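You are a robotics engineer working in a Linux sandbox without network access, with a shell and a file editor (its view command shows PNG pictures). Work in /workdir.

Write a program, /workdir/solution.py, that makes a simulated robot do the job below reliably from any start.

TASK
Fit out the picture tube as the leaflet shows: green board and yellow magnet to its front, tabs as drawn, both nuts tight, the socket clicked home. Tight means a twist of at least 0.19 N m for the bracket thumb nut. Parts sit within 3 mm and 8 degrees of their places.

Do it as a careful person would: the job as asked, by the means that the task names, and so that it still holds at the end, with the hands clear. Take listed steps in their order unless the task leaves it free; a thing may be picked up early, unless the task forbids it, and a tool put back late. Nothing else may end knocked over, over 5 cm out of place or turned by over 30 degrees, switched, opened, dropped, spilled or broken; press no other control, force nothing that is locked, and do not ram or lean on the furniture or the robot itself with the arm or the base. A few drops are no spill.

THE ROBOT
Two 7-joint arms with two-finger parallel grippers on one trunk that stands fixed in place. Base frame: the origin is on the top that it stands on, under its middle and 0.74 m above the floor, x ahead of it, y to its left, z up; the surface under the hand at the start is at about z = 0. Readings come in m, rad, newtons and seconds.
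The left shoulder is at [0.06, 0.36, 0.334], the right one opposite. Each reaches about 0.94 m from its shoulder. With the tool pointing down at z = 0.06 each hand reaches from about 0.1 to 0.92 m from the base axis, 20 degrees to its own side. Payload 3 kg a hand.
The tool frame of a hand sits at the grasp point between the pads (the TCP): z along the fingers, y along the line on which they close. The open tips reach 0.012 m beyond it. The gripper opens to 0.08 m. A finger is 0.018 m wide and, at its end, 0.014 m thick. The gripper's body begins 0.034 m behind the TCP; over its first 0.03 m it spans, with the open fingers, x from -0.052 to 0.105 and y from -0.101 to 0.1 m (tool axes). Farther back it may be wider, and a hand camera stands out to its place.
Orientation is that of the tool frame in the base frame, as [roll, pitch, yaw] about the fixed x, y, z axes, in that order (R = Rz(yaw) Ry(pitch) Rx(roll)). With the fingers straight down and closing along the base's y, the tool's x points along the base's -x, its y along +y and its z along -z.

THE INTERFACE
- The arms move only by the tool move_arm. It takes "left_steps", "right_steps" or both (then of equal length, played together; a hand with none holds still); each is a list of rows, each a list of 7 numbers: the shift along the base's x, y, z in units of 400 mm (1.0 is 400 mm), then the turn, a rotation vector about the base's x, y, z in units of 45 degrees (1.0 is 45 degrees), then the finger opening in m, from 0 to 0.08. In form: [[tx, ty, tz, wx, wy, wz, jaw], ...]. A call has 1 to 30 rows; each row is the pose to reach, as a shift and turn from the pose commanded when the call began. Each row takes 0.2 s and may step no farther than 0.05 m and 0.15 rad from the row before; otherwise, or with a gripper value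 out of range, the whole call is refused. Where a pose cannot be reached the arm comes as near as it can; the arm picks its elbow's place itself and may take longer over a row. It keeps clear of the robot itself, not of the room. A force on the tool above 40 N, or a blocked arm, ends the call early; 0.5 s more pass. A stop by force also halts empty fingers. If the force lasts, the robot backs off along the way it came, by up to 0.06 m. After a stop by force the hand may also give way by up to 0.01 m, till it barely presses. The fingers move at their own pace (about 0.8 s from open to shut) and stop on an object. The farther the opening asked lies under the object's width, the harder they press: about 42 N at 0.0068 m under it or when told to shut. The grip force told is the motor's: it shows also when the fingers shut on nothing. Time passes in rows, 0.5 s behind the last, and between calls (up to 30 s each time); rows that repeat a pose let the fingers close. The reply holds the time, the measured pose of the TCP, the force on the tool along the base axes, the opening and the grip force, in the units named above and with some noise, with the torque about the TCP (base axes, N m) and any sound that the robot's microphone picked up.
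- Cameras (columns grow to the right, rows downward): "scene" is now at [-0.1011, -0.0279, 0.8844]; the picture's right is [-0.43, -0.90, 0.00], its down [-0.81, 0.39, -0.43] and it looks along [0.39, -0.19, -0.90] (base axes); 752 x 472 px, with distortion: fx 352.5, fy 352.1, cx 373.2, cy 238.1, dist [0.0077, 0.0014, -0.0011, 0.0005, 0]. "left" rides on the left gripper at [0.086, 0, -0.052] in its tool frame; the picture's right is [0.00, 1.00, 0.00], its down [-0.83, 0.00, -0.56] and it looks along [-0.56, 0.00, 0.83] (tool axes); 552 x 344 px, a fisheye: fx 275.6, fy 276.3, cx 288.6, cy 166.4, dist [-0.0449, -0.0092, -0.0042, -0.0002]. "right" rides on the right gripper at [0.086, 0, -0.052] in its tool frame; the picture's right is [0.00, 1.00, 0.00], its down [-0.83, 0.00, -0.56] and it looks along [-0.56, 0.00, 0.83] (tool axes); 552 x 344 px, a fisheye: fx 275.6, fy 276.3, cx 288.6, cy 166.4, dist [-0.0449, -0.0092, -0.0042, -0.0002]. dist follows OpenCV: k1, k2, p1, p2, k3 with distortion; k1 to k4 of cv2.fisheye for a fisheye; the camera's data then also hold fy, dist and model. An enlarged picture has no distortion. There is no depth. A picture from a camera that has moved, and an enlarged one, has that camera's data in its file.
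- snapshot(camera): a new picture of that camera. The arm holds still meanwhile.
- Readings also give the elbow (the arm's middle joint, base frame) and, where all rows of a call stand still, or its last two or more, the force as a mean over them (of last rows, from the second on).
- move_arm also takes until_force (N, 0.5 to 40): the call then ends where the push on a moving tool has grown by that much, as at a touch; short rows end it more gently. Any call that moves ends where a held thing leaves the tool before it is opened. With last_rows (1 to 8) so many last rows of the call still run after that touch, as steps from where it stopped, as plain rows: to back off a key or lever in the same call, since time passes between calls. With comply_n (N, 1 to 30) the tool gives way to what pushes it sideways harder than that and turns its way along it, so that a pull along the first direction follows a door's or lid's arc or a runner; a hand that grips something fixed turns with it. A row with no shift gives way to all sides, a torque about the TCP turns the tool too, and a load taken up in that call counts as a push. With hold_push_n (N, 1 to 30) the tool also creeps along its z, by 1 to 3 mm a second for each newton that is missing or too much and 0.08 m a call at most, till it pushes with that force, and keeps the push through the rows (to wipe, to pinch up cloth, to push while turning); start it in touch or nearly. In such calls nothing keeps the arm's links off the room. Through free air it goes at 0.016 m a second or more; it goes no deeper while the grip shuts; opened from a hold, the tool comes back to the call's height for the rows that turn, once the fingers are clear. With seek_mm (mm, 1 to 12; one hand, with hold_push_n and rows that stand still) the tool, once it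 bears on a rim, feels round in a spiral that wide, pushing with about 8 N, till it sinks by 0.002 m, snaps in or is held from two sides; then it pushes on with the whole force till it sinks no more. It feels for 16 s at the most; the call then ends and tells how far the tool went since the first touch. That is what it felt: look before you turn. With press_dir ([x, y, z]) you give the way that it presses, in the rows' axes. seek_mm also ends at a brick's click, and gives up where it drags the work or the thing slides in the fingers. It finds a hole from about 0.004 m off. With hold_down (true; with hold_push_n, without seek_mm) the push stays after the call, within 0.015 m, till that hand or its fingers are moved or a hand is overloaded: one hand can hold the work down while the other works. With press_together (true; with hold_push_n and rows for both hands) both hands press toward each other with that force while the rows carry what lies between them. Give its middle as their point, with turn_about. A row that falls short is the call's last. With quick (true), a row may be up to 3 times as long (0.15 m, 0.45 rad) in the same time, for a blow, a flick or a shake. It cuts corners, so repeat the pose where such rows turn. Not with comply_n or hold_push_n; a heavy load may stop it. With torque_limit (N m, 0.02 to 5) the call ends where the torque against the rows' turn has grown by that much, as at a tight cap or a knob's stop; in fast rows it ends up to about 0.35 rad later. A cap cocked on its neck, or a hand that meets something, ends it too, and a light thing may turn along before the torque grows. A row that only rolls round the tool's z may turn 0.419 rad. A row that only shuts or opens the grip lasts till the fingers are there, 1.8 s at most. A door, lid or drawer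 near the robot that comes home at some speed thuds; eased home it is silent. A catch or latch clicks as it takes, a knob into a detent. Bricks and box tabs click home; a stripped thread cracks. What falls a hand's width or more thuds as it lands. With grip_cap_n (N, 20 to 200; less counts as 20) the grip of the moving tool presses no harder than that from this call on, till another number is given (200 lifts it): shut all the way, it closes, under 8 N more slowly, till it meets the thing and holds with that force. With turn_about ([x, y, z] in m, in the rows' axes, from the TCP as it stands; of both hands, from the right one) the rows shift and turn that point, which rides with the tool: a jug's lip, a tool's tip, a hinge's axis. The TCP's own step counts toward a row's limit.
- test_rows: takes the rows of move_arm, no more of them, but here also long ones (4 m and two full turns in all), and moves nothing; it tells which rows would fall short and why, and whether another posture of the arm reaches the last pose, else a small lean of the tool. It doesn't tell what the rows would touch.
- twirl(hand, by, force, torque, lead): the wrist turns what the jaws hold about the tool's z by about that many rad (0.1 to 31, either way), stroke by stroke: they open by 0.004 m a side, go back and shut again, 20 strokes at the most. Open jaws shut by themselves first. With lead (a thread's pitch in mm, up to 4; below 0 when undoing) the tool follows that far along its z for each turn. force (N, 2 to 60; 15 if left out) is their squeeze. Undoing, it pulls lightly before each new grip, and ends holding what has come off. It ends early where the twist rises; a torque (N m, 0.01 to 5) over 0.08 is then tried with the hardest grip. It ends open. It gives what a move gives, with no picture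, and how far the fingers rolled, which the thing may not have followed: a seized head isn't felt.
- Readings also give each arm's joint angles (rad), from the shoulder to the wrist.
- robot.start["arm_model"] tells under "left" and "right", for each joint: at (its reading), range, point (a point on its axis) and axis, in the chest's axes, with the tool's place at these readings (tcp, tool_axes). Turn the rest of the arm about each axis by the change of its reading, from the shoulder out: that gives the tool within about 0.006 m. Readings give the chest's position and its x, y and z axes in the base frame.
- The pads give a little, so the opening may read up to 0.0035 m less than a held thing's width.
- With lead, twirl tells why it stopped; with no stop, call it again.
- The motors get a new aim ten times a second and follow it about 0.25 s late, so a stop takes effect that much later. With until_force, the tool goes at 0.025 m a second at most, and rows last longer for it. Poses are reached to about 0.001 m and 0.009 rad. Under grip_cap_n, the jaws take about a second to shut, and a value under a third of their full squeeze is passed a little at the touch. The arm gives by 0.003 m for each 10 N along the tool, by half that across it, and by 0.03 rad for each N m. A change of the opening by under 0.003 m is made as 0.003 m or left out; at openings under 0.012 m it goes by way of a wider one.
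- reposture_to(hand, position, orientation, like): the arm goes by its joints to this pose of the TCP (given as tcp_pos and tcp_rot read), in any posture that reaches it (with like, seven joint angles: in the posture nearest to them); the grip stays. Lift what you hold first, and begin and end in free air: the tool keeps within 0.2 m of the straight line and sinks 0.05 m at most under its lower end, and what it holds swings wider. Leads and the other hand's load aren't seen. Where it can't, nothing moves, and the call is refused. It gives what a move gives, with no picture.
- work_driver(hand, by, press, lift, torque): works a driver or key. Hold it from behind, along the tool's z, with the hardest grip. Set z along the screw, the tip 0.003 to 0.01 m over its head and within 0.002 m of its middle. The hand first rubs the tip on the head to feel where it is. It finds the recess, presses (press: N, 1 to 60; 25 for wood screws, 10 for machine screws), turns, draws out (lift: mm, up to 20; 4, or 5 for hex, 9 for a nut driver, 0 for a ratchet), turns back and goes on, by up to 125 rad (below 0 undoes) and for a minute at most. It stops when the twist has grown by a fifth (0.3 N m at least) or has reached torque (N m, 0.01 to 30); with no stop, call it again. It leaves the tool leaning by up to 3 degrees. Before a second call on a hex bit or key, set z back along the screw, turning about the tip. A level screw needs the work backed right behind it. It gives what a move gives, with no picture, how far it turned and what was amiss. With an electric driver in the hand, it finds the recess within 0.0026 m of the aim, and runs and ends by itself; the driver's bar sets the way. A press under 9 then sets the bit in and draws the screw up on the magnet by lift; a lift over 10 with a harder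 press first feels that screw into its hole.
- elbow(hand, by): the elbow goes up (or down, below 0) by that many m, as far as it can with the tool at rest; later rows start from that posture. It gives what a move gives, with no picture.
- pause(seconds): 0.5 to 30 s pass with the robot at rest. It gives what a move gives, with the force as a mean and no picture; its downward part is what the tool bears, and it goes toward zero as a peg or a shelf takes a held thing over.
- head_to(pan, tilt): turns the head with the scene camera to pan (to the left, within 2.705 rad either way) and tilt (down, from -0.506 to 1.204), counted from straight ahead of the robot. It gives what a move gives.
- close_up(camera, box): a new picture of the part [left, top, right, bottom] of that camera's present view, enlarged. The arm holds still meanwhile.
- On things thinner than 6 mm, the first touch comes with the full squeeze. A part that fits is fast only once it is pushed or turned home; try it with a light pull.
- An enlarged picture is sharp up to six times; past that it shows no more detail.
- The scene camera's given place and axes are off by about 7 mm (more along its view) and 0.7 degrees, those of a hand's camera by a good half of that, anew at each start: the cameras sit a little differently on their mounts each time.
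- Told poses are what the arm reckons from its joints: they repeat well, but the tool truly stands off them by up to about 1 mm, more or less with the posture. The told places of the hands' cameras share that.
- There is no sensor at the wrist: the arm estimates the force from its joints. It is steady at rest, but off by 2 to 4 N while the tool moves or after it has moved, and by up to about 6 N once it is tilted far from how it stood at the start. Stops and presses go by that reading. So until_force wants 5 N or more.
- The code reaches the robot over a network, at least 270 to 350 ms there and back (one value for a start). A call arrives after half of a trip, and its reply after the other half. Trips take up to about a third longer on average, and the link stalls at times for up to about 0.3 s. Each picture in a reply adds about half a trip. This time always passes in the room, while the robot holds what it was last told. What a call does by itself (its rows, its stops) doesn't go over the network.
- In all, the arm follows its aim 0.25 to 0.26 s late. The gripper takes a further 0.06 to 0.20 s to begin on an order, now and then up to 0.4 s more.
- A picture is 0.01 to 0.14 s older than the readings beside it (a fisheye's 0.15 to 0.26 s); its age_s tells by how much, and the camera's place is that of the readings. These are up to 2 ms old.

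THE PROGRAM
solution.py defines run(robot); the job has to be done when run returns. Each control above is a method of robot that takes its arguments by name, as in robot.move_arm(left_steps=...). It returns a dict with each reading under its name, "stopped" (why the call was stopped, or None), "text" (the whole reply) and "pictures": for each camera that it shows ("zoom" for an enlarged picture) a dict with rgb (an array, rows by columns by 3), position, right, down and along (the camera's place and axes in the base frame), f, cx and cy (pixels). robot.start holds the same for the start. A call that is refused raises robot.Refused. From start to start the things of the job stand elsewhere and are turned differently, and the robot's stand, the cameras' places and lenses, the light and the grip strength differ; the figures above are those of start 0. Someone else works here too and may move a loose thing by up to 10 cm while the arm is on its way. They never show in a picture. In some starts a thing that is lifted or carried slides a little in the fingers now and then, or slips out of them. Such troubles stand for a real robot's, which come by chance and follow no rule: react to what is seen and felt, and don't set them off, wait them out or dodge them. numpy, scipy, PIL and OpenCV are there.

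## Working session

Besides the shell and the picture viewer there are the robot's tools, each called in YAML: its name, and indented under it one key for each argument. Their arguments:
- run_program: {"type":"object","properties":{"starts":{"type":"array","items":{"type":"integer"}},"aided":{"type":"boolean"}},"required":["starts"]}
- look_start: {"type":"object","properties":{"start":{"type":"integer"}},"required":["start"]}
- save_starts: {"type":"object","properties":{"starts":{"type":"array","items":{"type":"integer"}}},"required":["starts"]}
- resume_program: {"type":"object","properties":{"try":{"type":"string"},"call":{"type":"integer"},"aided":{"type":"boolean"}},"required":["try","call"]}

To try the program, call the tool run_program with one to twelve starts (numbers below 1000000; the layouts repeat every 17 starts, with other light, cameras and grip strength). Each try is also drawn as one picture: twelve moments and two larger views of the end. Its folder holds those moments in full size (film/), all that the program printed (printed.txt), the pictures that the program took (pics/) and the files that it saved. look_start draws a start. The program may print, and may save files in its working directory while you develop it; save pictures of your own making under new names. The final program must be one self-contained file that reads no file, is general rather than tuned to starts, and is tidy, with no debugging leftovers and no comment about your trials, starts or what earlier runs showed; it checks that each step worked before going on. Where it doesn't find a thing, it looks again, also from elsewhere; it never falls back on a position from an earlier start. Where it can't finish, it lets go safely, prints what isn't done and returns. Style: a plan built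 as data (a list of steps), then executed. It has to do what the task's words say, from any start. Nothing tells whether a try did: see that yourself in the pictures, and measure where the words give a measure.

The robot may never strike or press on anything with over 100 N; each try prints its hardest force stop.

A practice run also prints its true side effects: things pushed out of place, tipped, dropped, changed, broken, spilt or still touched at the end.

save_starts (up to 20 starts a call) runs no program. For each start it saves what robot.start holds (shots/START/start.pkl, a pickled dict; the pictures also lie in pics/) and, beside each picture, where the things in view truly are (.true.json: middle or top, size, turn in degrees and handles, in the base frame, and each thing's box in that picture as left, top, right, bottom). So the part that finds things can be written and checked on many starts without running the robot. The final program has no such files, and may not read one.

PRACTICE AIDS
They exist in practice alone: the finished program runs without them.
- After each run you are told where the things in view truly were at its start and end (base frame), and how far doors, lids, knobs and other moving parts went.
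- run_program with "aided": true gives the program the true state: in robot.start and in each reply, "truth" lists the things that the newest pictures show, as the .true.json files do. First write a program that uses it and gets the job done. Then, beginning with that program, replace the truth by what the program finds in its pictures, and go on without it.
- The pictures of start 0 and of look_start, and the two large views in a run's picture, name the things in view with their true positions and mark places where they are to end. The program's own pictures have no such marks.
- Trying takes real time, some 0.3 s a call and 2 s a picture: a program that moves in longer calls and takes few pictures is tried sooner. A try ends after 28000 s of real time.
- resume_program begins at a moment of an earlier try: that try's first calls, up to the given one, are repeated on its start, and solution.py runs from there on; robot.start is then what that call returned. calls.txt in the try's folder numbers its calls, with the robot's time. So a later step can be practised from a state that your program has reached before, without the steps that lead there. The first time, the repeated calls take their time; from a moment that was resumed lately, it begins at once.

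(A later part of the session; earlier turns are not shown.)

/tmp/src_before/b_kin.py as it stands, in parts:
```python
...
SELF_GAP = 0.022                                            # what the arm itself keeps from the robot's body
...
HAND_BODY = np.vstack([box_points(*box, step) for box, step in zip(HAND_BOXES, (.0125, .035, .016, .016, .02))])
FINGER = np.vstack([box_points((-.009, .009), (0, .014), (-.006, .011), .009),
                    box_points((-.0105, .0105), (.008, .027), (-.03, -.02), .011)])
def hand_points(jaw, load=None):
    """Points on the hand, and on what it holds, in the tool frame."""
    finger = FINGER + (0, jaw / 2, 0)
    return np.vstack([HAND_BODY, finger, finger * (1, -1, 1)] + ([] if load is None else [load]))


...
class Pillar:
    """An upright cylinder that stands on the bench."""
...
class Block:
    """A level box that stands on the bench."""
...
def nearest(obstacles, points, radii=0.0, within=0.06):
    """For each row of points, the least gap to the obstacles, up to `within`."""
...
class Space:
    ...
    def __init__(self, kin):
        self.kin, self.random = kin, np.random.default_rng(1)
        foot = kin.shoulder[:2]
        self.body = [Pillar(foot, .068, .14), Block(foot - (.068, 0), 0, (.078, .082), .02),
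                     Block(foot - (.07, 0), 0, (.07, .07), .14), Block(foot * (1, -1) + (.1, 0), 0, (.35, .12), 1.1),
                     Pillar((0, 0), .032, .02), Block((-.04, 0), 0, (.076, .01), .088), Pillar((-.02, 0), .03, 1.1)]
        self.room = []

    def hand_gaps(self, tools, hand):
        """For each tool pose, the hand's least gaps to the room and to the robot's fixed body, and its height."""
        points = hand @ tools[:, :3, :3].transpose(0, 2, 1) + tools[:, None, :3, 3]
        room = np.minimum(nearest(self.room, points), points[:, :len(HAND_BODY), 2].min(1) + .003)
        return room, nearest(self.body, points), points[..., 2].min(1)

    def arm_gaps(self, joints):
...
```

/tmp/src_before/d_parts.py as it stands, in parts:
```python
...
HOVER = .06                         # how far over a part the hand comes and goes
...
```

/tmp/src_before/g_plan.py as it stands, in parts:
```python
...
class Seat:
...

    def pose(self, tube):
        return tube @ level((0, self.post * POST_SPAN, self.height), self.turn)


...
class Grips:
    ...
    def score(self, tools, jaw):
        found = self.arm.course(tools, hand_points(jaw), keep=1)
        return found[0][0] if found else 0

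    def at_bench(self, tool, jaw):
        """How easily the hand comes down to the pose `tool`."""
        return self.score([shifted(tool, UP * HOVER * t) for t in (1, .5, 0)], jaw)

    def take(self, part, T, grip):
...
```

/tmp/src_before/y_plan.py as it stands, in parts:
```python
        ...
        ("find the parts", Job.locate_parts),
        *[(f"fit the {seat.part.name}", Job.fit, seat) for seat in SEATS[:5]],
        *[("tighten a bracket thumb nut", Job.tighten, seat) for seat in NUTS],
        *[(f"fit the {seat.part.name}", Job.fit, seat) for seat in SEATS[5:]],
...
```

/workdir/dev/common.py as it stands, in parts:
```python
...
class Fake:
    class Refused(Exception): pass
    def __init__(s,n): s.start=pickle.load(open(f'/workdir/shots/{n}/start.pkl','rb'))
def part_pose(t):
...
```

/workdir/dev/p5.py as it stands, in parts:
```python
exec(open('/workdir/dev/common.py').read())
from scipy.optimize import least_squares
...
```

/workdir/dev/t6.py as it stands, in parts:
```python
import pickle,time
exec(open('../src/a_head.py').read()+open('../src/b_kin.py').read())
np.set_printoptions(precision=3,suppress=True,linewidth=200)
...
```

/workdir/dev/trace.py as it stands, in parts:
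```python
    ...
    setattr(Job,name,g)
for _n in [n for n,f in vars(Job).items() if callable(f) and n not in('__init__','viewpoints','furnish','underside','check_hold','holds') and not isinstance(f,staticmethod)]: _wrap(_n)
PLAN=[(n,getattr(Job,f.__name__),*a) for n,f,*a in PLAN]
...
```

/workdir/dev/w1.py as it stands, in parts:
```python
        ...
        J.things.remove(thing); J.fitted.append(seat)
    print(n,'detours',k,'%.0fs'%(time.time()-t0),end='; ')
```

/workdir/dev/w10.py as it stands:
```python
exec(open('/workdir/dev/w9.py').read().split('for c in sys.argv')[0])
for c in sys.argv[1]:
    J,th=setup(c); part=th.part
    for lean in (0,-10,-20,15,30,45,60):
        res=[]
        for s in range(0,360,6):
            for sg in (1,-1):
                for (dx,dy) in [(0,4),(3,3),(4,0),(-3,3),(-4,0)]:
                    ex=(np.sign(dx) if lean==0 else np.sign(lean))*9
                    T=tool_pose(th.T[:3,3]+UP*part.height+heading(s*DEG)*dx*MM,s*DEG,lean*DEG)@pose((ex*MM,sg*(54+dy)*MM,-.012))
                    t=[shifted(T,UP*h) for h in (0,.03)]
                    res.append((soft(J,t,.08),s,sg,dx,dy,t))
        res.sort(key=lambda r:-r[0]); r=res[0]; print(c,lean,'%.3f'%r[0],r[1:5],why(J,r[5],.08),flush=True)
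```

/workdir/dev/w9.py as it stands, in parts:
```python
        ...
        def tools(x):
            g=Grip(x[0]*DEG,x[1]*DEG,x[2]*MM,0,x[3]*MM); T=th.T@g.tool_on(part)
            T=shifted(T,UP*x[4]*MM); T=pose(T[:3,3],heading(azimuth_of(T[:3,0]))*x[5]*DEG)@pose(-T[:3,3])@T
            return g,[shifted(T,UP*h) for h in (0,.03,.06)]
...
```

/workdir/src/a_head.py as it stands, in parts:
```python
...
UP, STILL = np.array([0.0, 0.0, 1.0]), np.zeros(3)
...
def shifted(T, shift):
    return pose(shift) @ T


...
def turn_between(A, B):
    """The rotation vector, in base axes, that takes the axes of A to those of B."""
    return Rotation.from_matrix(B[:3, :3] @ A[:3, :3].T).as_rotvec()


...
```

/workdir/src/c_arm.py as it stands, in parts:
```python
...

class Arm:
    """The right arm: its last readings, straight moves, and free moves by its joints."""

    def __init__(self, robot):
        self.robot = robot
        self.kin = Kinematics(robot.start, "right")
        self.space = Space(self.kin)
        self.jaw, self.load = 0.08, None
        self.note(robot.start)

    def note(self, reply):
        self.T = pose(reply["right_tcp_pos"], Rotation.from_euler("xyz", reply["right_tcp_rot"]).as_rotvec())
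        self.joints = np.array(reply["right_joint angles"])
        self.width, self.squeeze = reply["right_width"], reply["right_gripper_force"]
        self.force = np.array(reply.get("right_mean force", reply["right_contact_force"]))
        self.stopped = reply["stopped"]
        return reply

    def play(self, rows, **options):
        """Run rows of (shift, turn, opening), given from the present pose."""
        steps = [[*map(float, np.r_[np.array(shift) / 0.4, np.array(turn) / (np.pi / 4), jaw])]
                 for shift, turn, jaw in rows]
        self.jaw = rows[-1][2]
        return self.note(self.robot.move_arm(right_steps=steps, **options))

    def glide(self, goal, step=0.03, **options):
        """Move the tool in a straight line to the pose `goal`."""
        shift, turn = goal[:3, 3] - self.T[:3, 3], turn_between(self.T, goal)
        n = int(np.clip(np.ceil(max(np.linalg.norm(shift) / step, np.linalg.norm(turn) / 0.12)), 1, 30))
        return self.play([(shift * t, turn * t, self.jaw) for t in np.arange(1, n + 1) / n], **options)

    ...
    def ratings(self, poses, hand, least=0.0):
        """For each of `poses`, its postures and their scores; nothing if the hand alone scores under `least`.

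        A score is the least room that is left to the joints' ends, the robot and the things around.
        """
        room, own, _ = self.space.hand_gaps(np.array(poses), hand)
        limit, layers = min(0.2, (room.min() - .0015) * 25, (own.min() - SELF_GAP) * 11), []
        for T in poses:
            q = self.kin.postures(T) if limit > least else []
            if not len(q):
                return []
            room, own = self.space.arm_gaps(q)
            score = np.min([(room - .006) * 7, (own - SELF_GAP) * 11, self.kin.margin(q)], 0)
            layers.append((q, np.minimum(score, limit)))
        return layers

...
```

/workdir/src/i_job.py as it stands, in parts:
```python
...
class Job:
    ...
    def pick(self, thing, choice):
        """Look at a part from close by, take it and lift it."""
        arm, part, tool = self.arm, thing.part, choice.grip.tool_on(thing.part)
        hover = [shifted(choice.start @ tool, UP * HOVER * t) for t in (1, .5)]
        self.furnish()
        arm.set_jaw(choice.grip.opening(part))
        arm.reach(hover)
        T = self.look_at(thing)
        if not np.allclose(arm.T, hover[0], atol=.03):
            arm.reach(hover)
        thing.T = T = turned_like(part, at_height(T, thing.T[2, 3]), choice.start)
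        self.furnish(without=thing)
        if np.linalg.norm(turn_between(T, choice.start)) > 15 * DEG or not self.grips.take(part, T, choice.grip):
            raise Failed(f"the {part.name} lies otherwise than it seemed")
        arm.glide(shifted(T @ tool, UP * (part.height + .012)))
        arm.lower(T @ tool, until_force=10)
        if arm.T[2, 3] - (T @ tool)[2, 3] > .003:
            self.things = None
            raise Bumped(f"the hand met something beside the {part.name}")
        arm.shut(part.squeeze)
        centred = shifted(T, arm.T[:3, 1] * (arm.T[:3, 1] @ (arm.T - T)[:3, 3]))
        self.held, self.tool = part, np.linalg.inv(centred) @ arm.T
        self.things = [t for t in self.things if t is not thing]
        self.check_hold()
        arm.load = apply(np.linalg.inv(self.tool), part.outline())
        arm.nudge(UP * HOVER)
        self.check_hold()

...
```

```bash
cd /workdir; python3 - <<'EOF'
p='src/b_kin.py'; s=open(p).read()
s=s.replace('''FINGER = np.vstack([''','''HAND_BALLS = np.array([(x, y * side, z, radius) for side in (1, -1) for x, y, z, radius in       # as the robot reckons it
                       [(-.019, .011, -.044, .037), (.007, .083, -.049, .027), (0, .071, -.1, .039), (.093, .009, -.057, .018)]])
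FINGER = np.vstack([''',1)
s=s.replace('''        self.body = [Pillar(foot, .068, .14), Block(foot - (.068, 0), 0, (.078, .082), .02),
                     Block(foot - (.07, 0), 0, (.07, .07), .14), Block(foot * (1, -1) + (.1, 0), 0, (.35, .12), 1.1),
''','''        self.body = [Pillar(foot + .005, .065, .14), Pillar(foot - (.065, 0), .066, .14),
                     Block(foot * (1, -1) + (.1, 0), 0, (.35, .12), 1.1),
''')
s=s.replace('''        points = hand @ tools[:, :3, :3].transpose(0, 2, 1) + tools[:, None, :3, 3]
        room = np.minimum(nearest(self.room, points), points[:, :len(HAND_BODY), 2].min(1) + .003)
        return room, nearest(self.body, points), points[..., 2].min(1)
''','''        points, balls = (p @ tools[:, :3, :3].transpose(0, 2, 1) + tools[:, None, :3, 3] for p in (hand, HAND_BALLS[:, :3]))
        room = np.minimum(nearest(self.room, points), points[:, :len(HAND_BODY), 2].min(1) + .003)
        own = np.minimum(nearest(self.body, points) + .008, nearest(self.body, balls, HAND_BALLS[:, 3]))
        return room, own, points[..., 2].min(1)
''')
open(p,'w').write(s)
EOF
export OMP_NUM_THREADS=1; (python3 dev/w9.py A > /tmp/a.txt 2>&1 &  python3 dev/w9.py B > /tmp/b.txt 2>&1; wait); cat /tmp/a.txt /tmp/b.txt;  (python3 dev/w10.py A > /tmp/a.txt 2>&1 &  python3 dev/w10.py B > /tmp/b.txt 2>&1; wait); cat /tmp/a.txt /tmp/b.txt
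```

```text
A tube [ 0.257 -0.35 ] nut [ 0.153 -0.422] []
  base 0.012 [94. 53. -6.  6.  0.  0.] az 94 own 23 | Block@[ 0.31 -0.47] 3.5; Block@[ 0.26 -0.35] 2.1; Block@[ 0.26 -0.35] 2.4; Pillar@[ 0.26 -0.42] 2.0 | r9 o41 m0.22; r25 o35 m0.18; r43 o35 m0.15
  base -0.106 [352. -24.  -3.  22.   0.   0.] az -8 own 12 | Block@[ 0.31 -0.47] 4.5; Block@[ 0.26 -0.35] 6.7; Pillar@[ 0.26 -0.35] -0.3; Block@[ 0.24 -0.35] -0.3; Block@[ 0.26 -0.35] 0.8 | r-9 o18 m0.06; r7 o40 m0.01; r20 o36 m0.10
  rise 0.014 [94. 53. -6.  6.  3.  0.] az 94 own 23 | Block@[ 0.31 -0.47] 3.4; Block@[ 0.26 -0.35] 2.4; Block@[ 0.26 -0.35] 2.4; Pillar@[ 0.26 -0.42] 2.1 | r10 o41 m0.22; r26 o34 m0.17; r41 o35 m0.16
  rise -0.087 [349. -21.   2.  22.   8.   0.] az -11 own 14 | Block@[ 0.26 -0.35] 6.1; Block@[ 0.26 -0.35] 5.8; Pillar@[ 0.26 -0.35] 7.3; Pillar@[ 0.26 -0.35] 1.3; Block@[ 0.24 -0.35] -0.0; Block@[ 0.26 -0.35] 6.8 | r-6 o40 m0.25; r11 o40 m0.19; r31 o35 m0.11
  roll 0.016 [94. 54. -6.  5.  5.  2.] az 91 own 24 | Block@[ 0.31 -0.47] 4.3; Block@[ 0.26 -0.35] 3.8; Block@[ 0.26 -0.35] 3.3; Pillar@[ 0.26 -0.42] 3.3 | r8 o41 m0.15; r25 o38 m0.19; r43 o36 m0.16
  roll -0.028 [344. -27.   1.  19.   0.  10.] az -11 own 19 | Block@[ 0.31 -0.47] 2.0; Block@[ 0.26 -0.35] 5.3; Block@[ 0.26 -0.35] 3.1; Pillar@[ 0.26 -0.35] 2.5; Block@[ 0.24 -0.35] 3.2; Block@[ 0.26 -0.35] 1.4; Pillar@[ 0.26 -0.42] 3.3 | r2 o40 m0.03; r3 o40 m0.01; r24 o40 m0.01
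B tube [ 0.258 -0.4  ] nut [ 0.148 -0.437] [('red cent', [0.09, -0.48])]
  base 0.042 [ 97.  59.  -6. -20.   0.   0.] az 97 own 26 | Block@[ 0.26 -0.4 ] 3.2 | r14 o37 m0.21; r28 o30 m0.25; r37 o33 m0.23
  base -0.040 [339. -18.   3.  22.   0.   0.] az -21 own 19 | Block@[ 0.26 -0.4 ] -0.1; Block@[ 0.26 -0.4 ] 2.7; Pillar@[ 0.26 -0.4 ] 5.3; Block@[ 0.24 -0.4 ] 5.6; Block@[ 0.26 -0.4 ] 1.2; Pillar@[ 0.26 -0.47] 5.3 | r12 o40 m0.21; r12 o35 m0.15; r28 o40 m0.16
  rise 0.024 [ 93.  58.  -6. -17.   1.   0.] az 93 own 24 | Block@[ 0.26 -0.4 ] 2.9 | r17 o36 m0.28; r31 o29 m0.14; r36 o32 m0.22
  rise -0.073 [340. -22.  -5.  22.   1.   0.] az -20 own 15 | Block@[ 0.26 -0.4 ] 2.2; Block@[ 0.26 -0.4 ] 3.8; Pillar@[ 0.26 -0.4 ] 3.2; Block@[ 0.24 -0.4 ] 3.2; Block@[ 0.26 -0.4 ] -1.1; Pillar@[ 0.26 -0.47] 4.7; Pillar@[ 0.09 -0.48] 6.2 | r10 o40 m0.23; r10 o40 m0.20; r26 o35 m0.12
  roll 0.004 [ 91.  55.  -6. -17.   4.   3.] az 87 own 22 | Block@[ 0.26 -0.4 ] 2.2 | r26 o36 m0.25; r39 o29 m0.08; r54 o32 m0.18
  roll -0.047 [337. -24.  -2.  17.   2.   2.] az -22 own 18 | Block@[ 0.26 -0.4 ] 6.6; Block@[ 0.26 -0.4 ] 1.7; Block@[ 0.26 -0.4 ] 0.1; Pillar@[ 0.26 -0.4 ] 2.7; Pillar@[ 0.26 -0.4 ] 6.7; Pillar@[ 0.26 -0.4 ] 6.1; Pillar@[ 0.26 -0.4 ] -0.2; Block@[ 0.24 -0.4 ] 3.7; Block@[ 0.26 -0.4 ] -0.1; Pillar@[ 0.26 -0.47] 4.6; Pillar@[ 0.09 -0.48] 6.2 | r4 o26 m0.01; r9 o40 m0.09; r22 o38 m0.07
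A 0 -0.061 (330, 1, 3, 3) own 16 |  | r57 o29 m0.08; r57 o28 m0.05
A -10 -0.065 (342, 1, 4, 0) own 16 |  | r37 o39 m0.16; r37 o33 m0.12
A -20 0.057 (342, 1, 3, 3) own 27 |  | r15 o40 m0.20; r23 o40 m0.16
A 15 -0.099 (168, -1, -3, 3) own 13 |  | r20 o36 m0.17; r26 o27 m0.14
A 30 -0.019 (180, -1, 0, 4) own 20 | Pillar@[ 0.26 -0.35] 7.3; Block@[ 0.26 -0.35] 1.8 | r5 o40 m0.09; r14 o48 m0.06
A 45 -0.023 (144, -1, -3, 3) own 20 | Block@[ 0.26 -0.35] 3.9; Block@[ 0.26 -0.35] 3.2; Pillar@[ 0.26 -0.42] 7.7 | r49 o29 m0.08; r47 o23 m0.01
A 60 0.018 (138, -1, 4, 0) own 37 | Relief@[ 0.38 -0.3 ] 7.2; Block@[ 0.26 -0.35] 3.1; Block@[ 0.26 -0.35] 3.2 | r9 o40 m0.09; r24 o40 m0.13
B 0 0.016 (324, 1, 3, 3) own 23 |  | r53 o32 m0.09; r60 o35 m0.07
B -10 0.002 (336, 1, 4, 0) own 22 |  | r40 o40 m0.17; r40 o36 m0.14
B -20 0.125 (336, 1, 4, 0) own 33 |  | r26 o40 m0.24; r26 o40 m0.15
B 15 -0.034 (162, -1, -3, 3) own 19 |  | r33 o40 m0.21; r33 o33 m0.13
B 30 -0.021 (162, -1, 4, 0) own 25 | Pillar@[ 0.26 -0.4 ] 4.5; Block@[ 0.24 -0.4 ] 4.5; Block@[ 0.26 -0.4 ] 0.6 | r5 o40 m0.07; r14 o35 m0.05
B 45 -0.031 (132, -1, 0, 4) own 19 | Block@[ 0.26 -0.4 ] 0.7; Block@[ 0.26 -0.4 ] 6.1; Block@[ 0.26 -0.4 ] 2.5 | r24 o29 m0.08; r24 o21 m0.02
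B 60 0.043 (114, -1, 4, 0) own 30 | Block@[ 0.26 -0.4 ] 3.6; Block@[ 0.08 -0.48] 6.5 | r12 o39 m0.15; r26 o34 m0.25
```

```bash
cd /workdir; python3 - <<'EOF'
p='src/c_arm.py'; s=open(p).read()
s=s.replace('''    def play(self, rows, **options):
        """Run rows of (shift, turn, opening), given from the present pose."""
        steps = [[*map(float, np.r_[np.array(shift) / 0.4, np.array(turn) / (np.pi / 4), jaw])]
                 for shift, turn, jaw in rows]
        self.jaw = rows[-1][2]
        return self.note(self.robot.move_arm(right_steps=steps, **options))
''','''    def play(self, rows, **options):
        """Run rows of (shift, turn, opening), given from the present pose."""
        self.jaw = rows[-1][2]
        return self.note(self.robot.move_arm(right_steps=steps_of(rows), **options))

    def allows(self, T, jaw):
        """Whether the robot lets the hand come to the pose T; it is asked only where that is close to its body."""
        if self.space.hand_gaps(T[None], hand_points(jaw))[1][0] > SELF_GAP + .008:
            return True
        rows = [((T - self.T)[:3, 3], turn_between(self.T, T), jaw)]
        return "no clear posture" not in self.robot.test_rows(right_steps=steps_of(rows))["text"]
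''')
s=s.replace('''class Arm:
''','''def steps_of(rows):
    """Rows of (shift, turn, opening), in the robot's units."""
    return [[*map(float, np.r_[np.array(shift) / 0.4, np.array(turn) / (np.pi / 4), jaw])] for shift, turn, jaw in rows]


class Arm:
''',1)
s=s.replace('''        limit, layers = min(0.2, (room.min() - .0015) * 25, (own.min() - SELF_GAP) * 11), []
''','''        own = np.interp(own.min() - SELF_GAP, (-.06, -.004, .002, .022), (-0.62, 0, 0.025, 0.25))     # doubtful near 0
        limit, layers = min(0.2, (room.min() - .001) * 25, own), []
''')
open(p,'w').write(s)
p='src/g_plan.py'; s=open(p).read()
s=s.replace('''        return self.score([shifted(tool, UP * HOVER * t) for t in (1, .5, 0)], jaw)
''','''        score = self.score([shifted(tool, UP * HOVER * t) for t in (1, .5, 0)], jaw)
        return score if score and self.arm.allows(tool, jaw) else 0
''')
open(p,'w').write(s)
p='src/i_job.py'; s=open(p).read()
s=s.replace('''        if arm.T[2, 3] - (T @ tool)[2, 3] > .003:
''','''        if np.linalg.norm((arm.T - T @ tool)[:3, 3]) > .0035:
''')
open(p,'w').write(s)
p='dev/common.py'; s=open(p).read()
s=s.replace("    def __init__(s,n): s.start","    asked=0\n    def test_rows(s,**k): Fake.asked+=1; return dict(text='')\n    def __init__(s,n): s.start")
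open(p,'w').write(s)
EOF
sed -i "s/'%.0fs'%(time.time()-t0),end/'%.0fs'%(time.time()-t0),'asked',Fake.asked,end/" dev/w1.py
ls -d runs/03[12]_*; export OMP_NUM_THREADS=1; (python3 dev/w1.py 8 5 6 1 3 > /tmp/a.txt 2>&1 &  python3 dev/w1.py 4 7 9 10 11 12 > /tmp/b.txt 2>&1; wait); cat /tmp/a.txt /tmp/b.txt
```

```text
runs/031_start0
runs/031_start1
runs/031_start2
runs/031_start3
runs/031_start4
runs/031_start5
runs/031_start6
runs/031_start7
runs/031_start8
runs/032_start10
runs/032_start11
runs/032_start12
runs/032_start13
runs/032_start14
runs/032_start15
runs/032_start16
runs/032_start9
8 ke bracket [ 0.312 -0.474] direct 0.026 s0 l30 sl-60 a0 detour 0.064 s0 l20 sl-70 a0 7s
8  thumb nut [ 0.153 -0.422] direct 0.000 detour 0.021 s93 l53 sl-5 a4 13s
8 detours 3 44s asked 17; 5 ke bracket [ 0.357 -0.484] direct 0.000 detour 0.081 s0 l20 sl60 a0 6s
5 detours 5 58s asked 40; 6 ke bracket [ 0.306 -0.526] direct 0.000 detour 0.098 s180 l20 sl60 a0 4s
6 detours 5 50s asked 54; 1 detours 2 73s asked 69; 3 ke bracket [ 0.279 -0.534] direct 0.059 s0 l40 sl-60 a0 detour 0.000 1s
3 detours 2 34s asked 73; 4 detours 2 65s asked 31; 7 ke bracket [ 0.281 -0.486] direct 0.060 s0 l40 sl-50 a0 detour 0.000 0s
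7 detours 4 44s asked 70; 9 ke bracket [ 0.348 -0.484] direct 0.000 detour 0.082 s0 l20 sl60 a0 5s
9 detours 3 20s asked 81; 10 detours 2 15s asked 93; 11 detours 2 37s asked 96; 12 detours 1 15s asked 100; 
```

```bash
cd /workdir; python3 - <<'EOF'
p='src/g_plan.py'; s=open(p).read()
s=s.replace('''    def pose(self, tube):
''','''    def __str__(self):
        return {1: "left ", 0: "", -1: "right "}[self.post] + self.part.name

    def pose(self, tube):
''',1)
open(p,'w').write(s)
p='src/y_plan.py'; s=open(p).read()
s=s.replace('f"fit the {seat.part.name}"','f"fit the {seat}"').replace('"tighten a bracket thumb nut"','f"tighten the {seat}"')
open(p,'w').write(s)
EOF
sed -i "s/'holds')/'holds','take_nut')/" dev/trace.py; dev/mk.sh dev/log.py dev/trace.py; python3 -m pyflakes solution.py 2>/dev/null | head; grep -n "TURNING_HEIGHT\|SNUG\|GIVE" src/*
```

```text
(no output)
```

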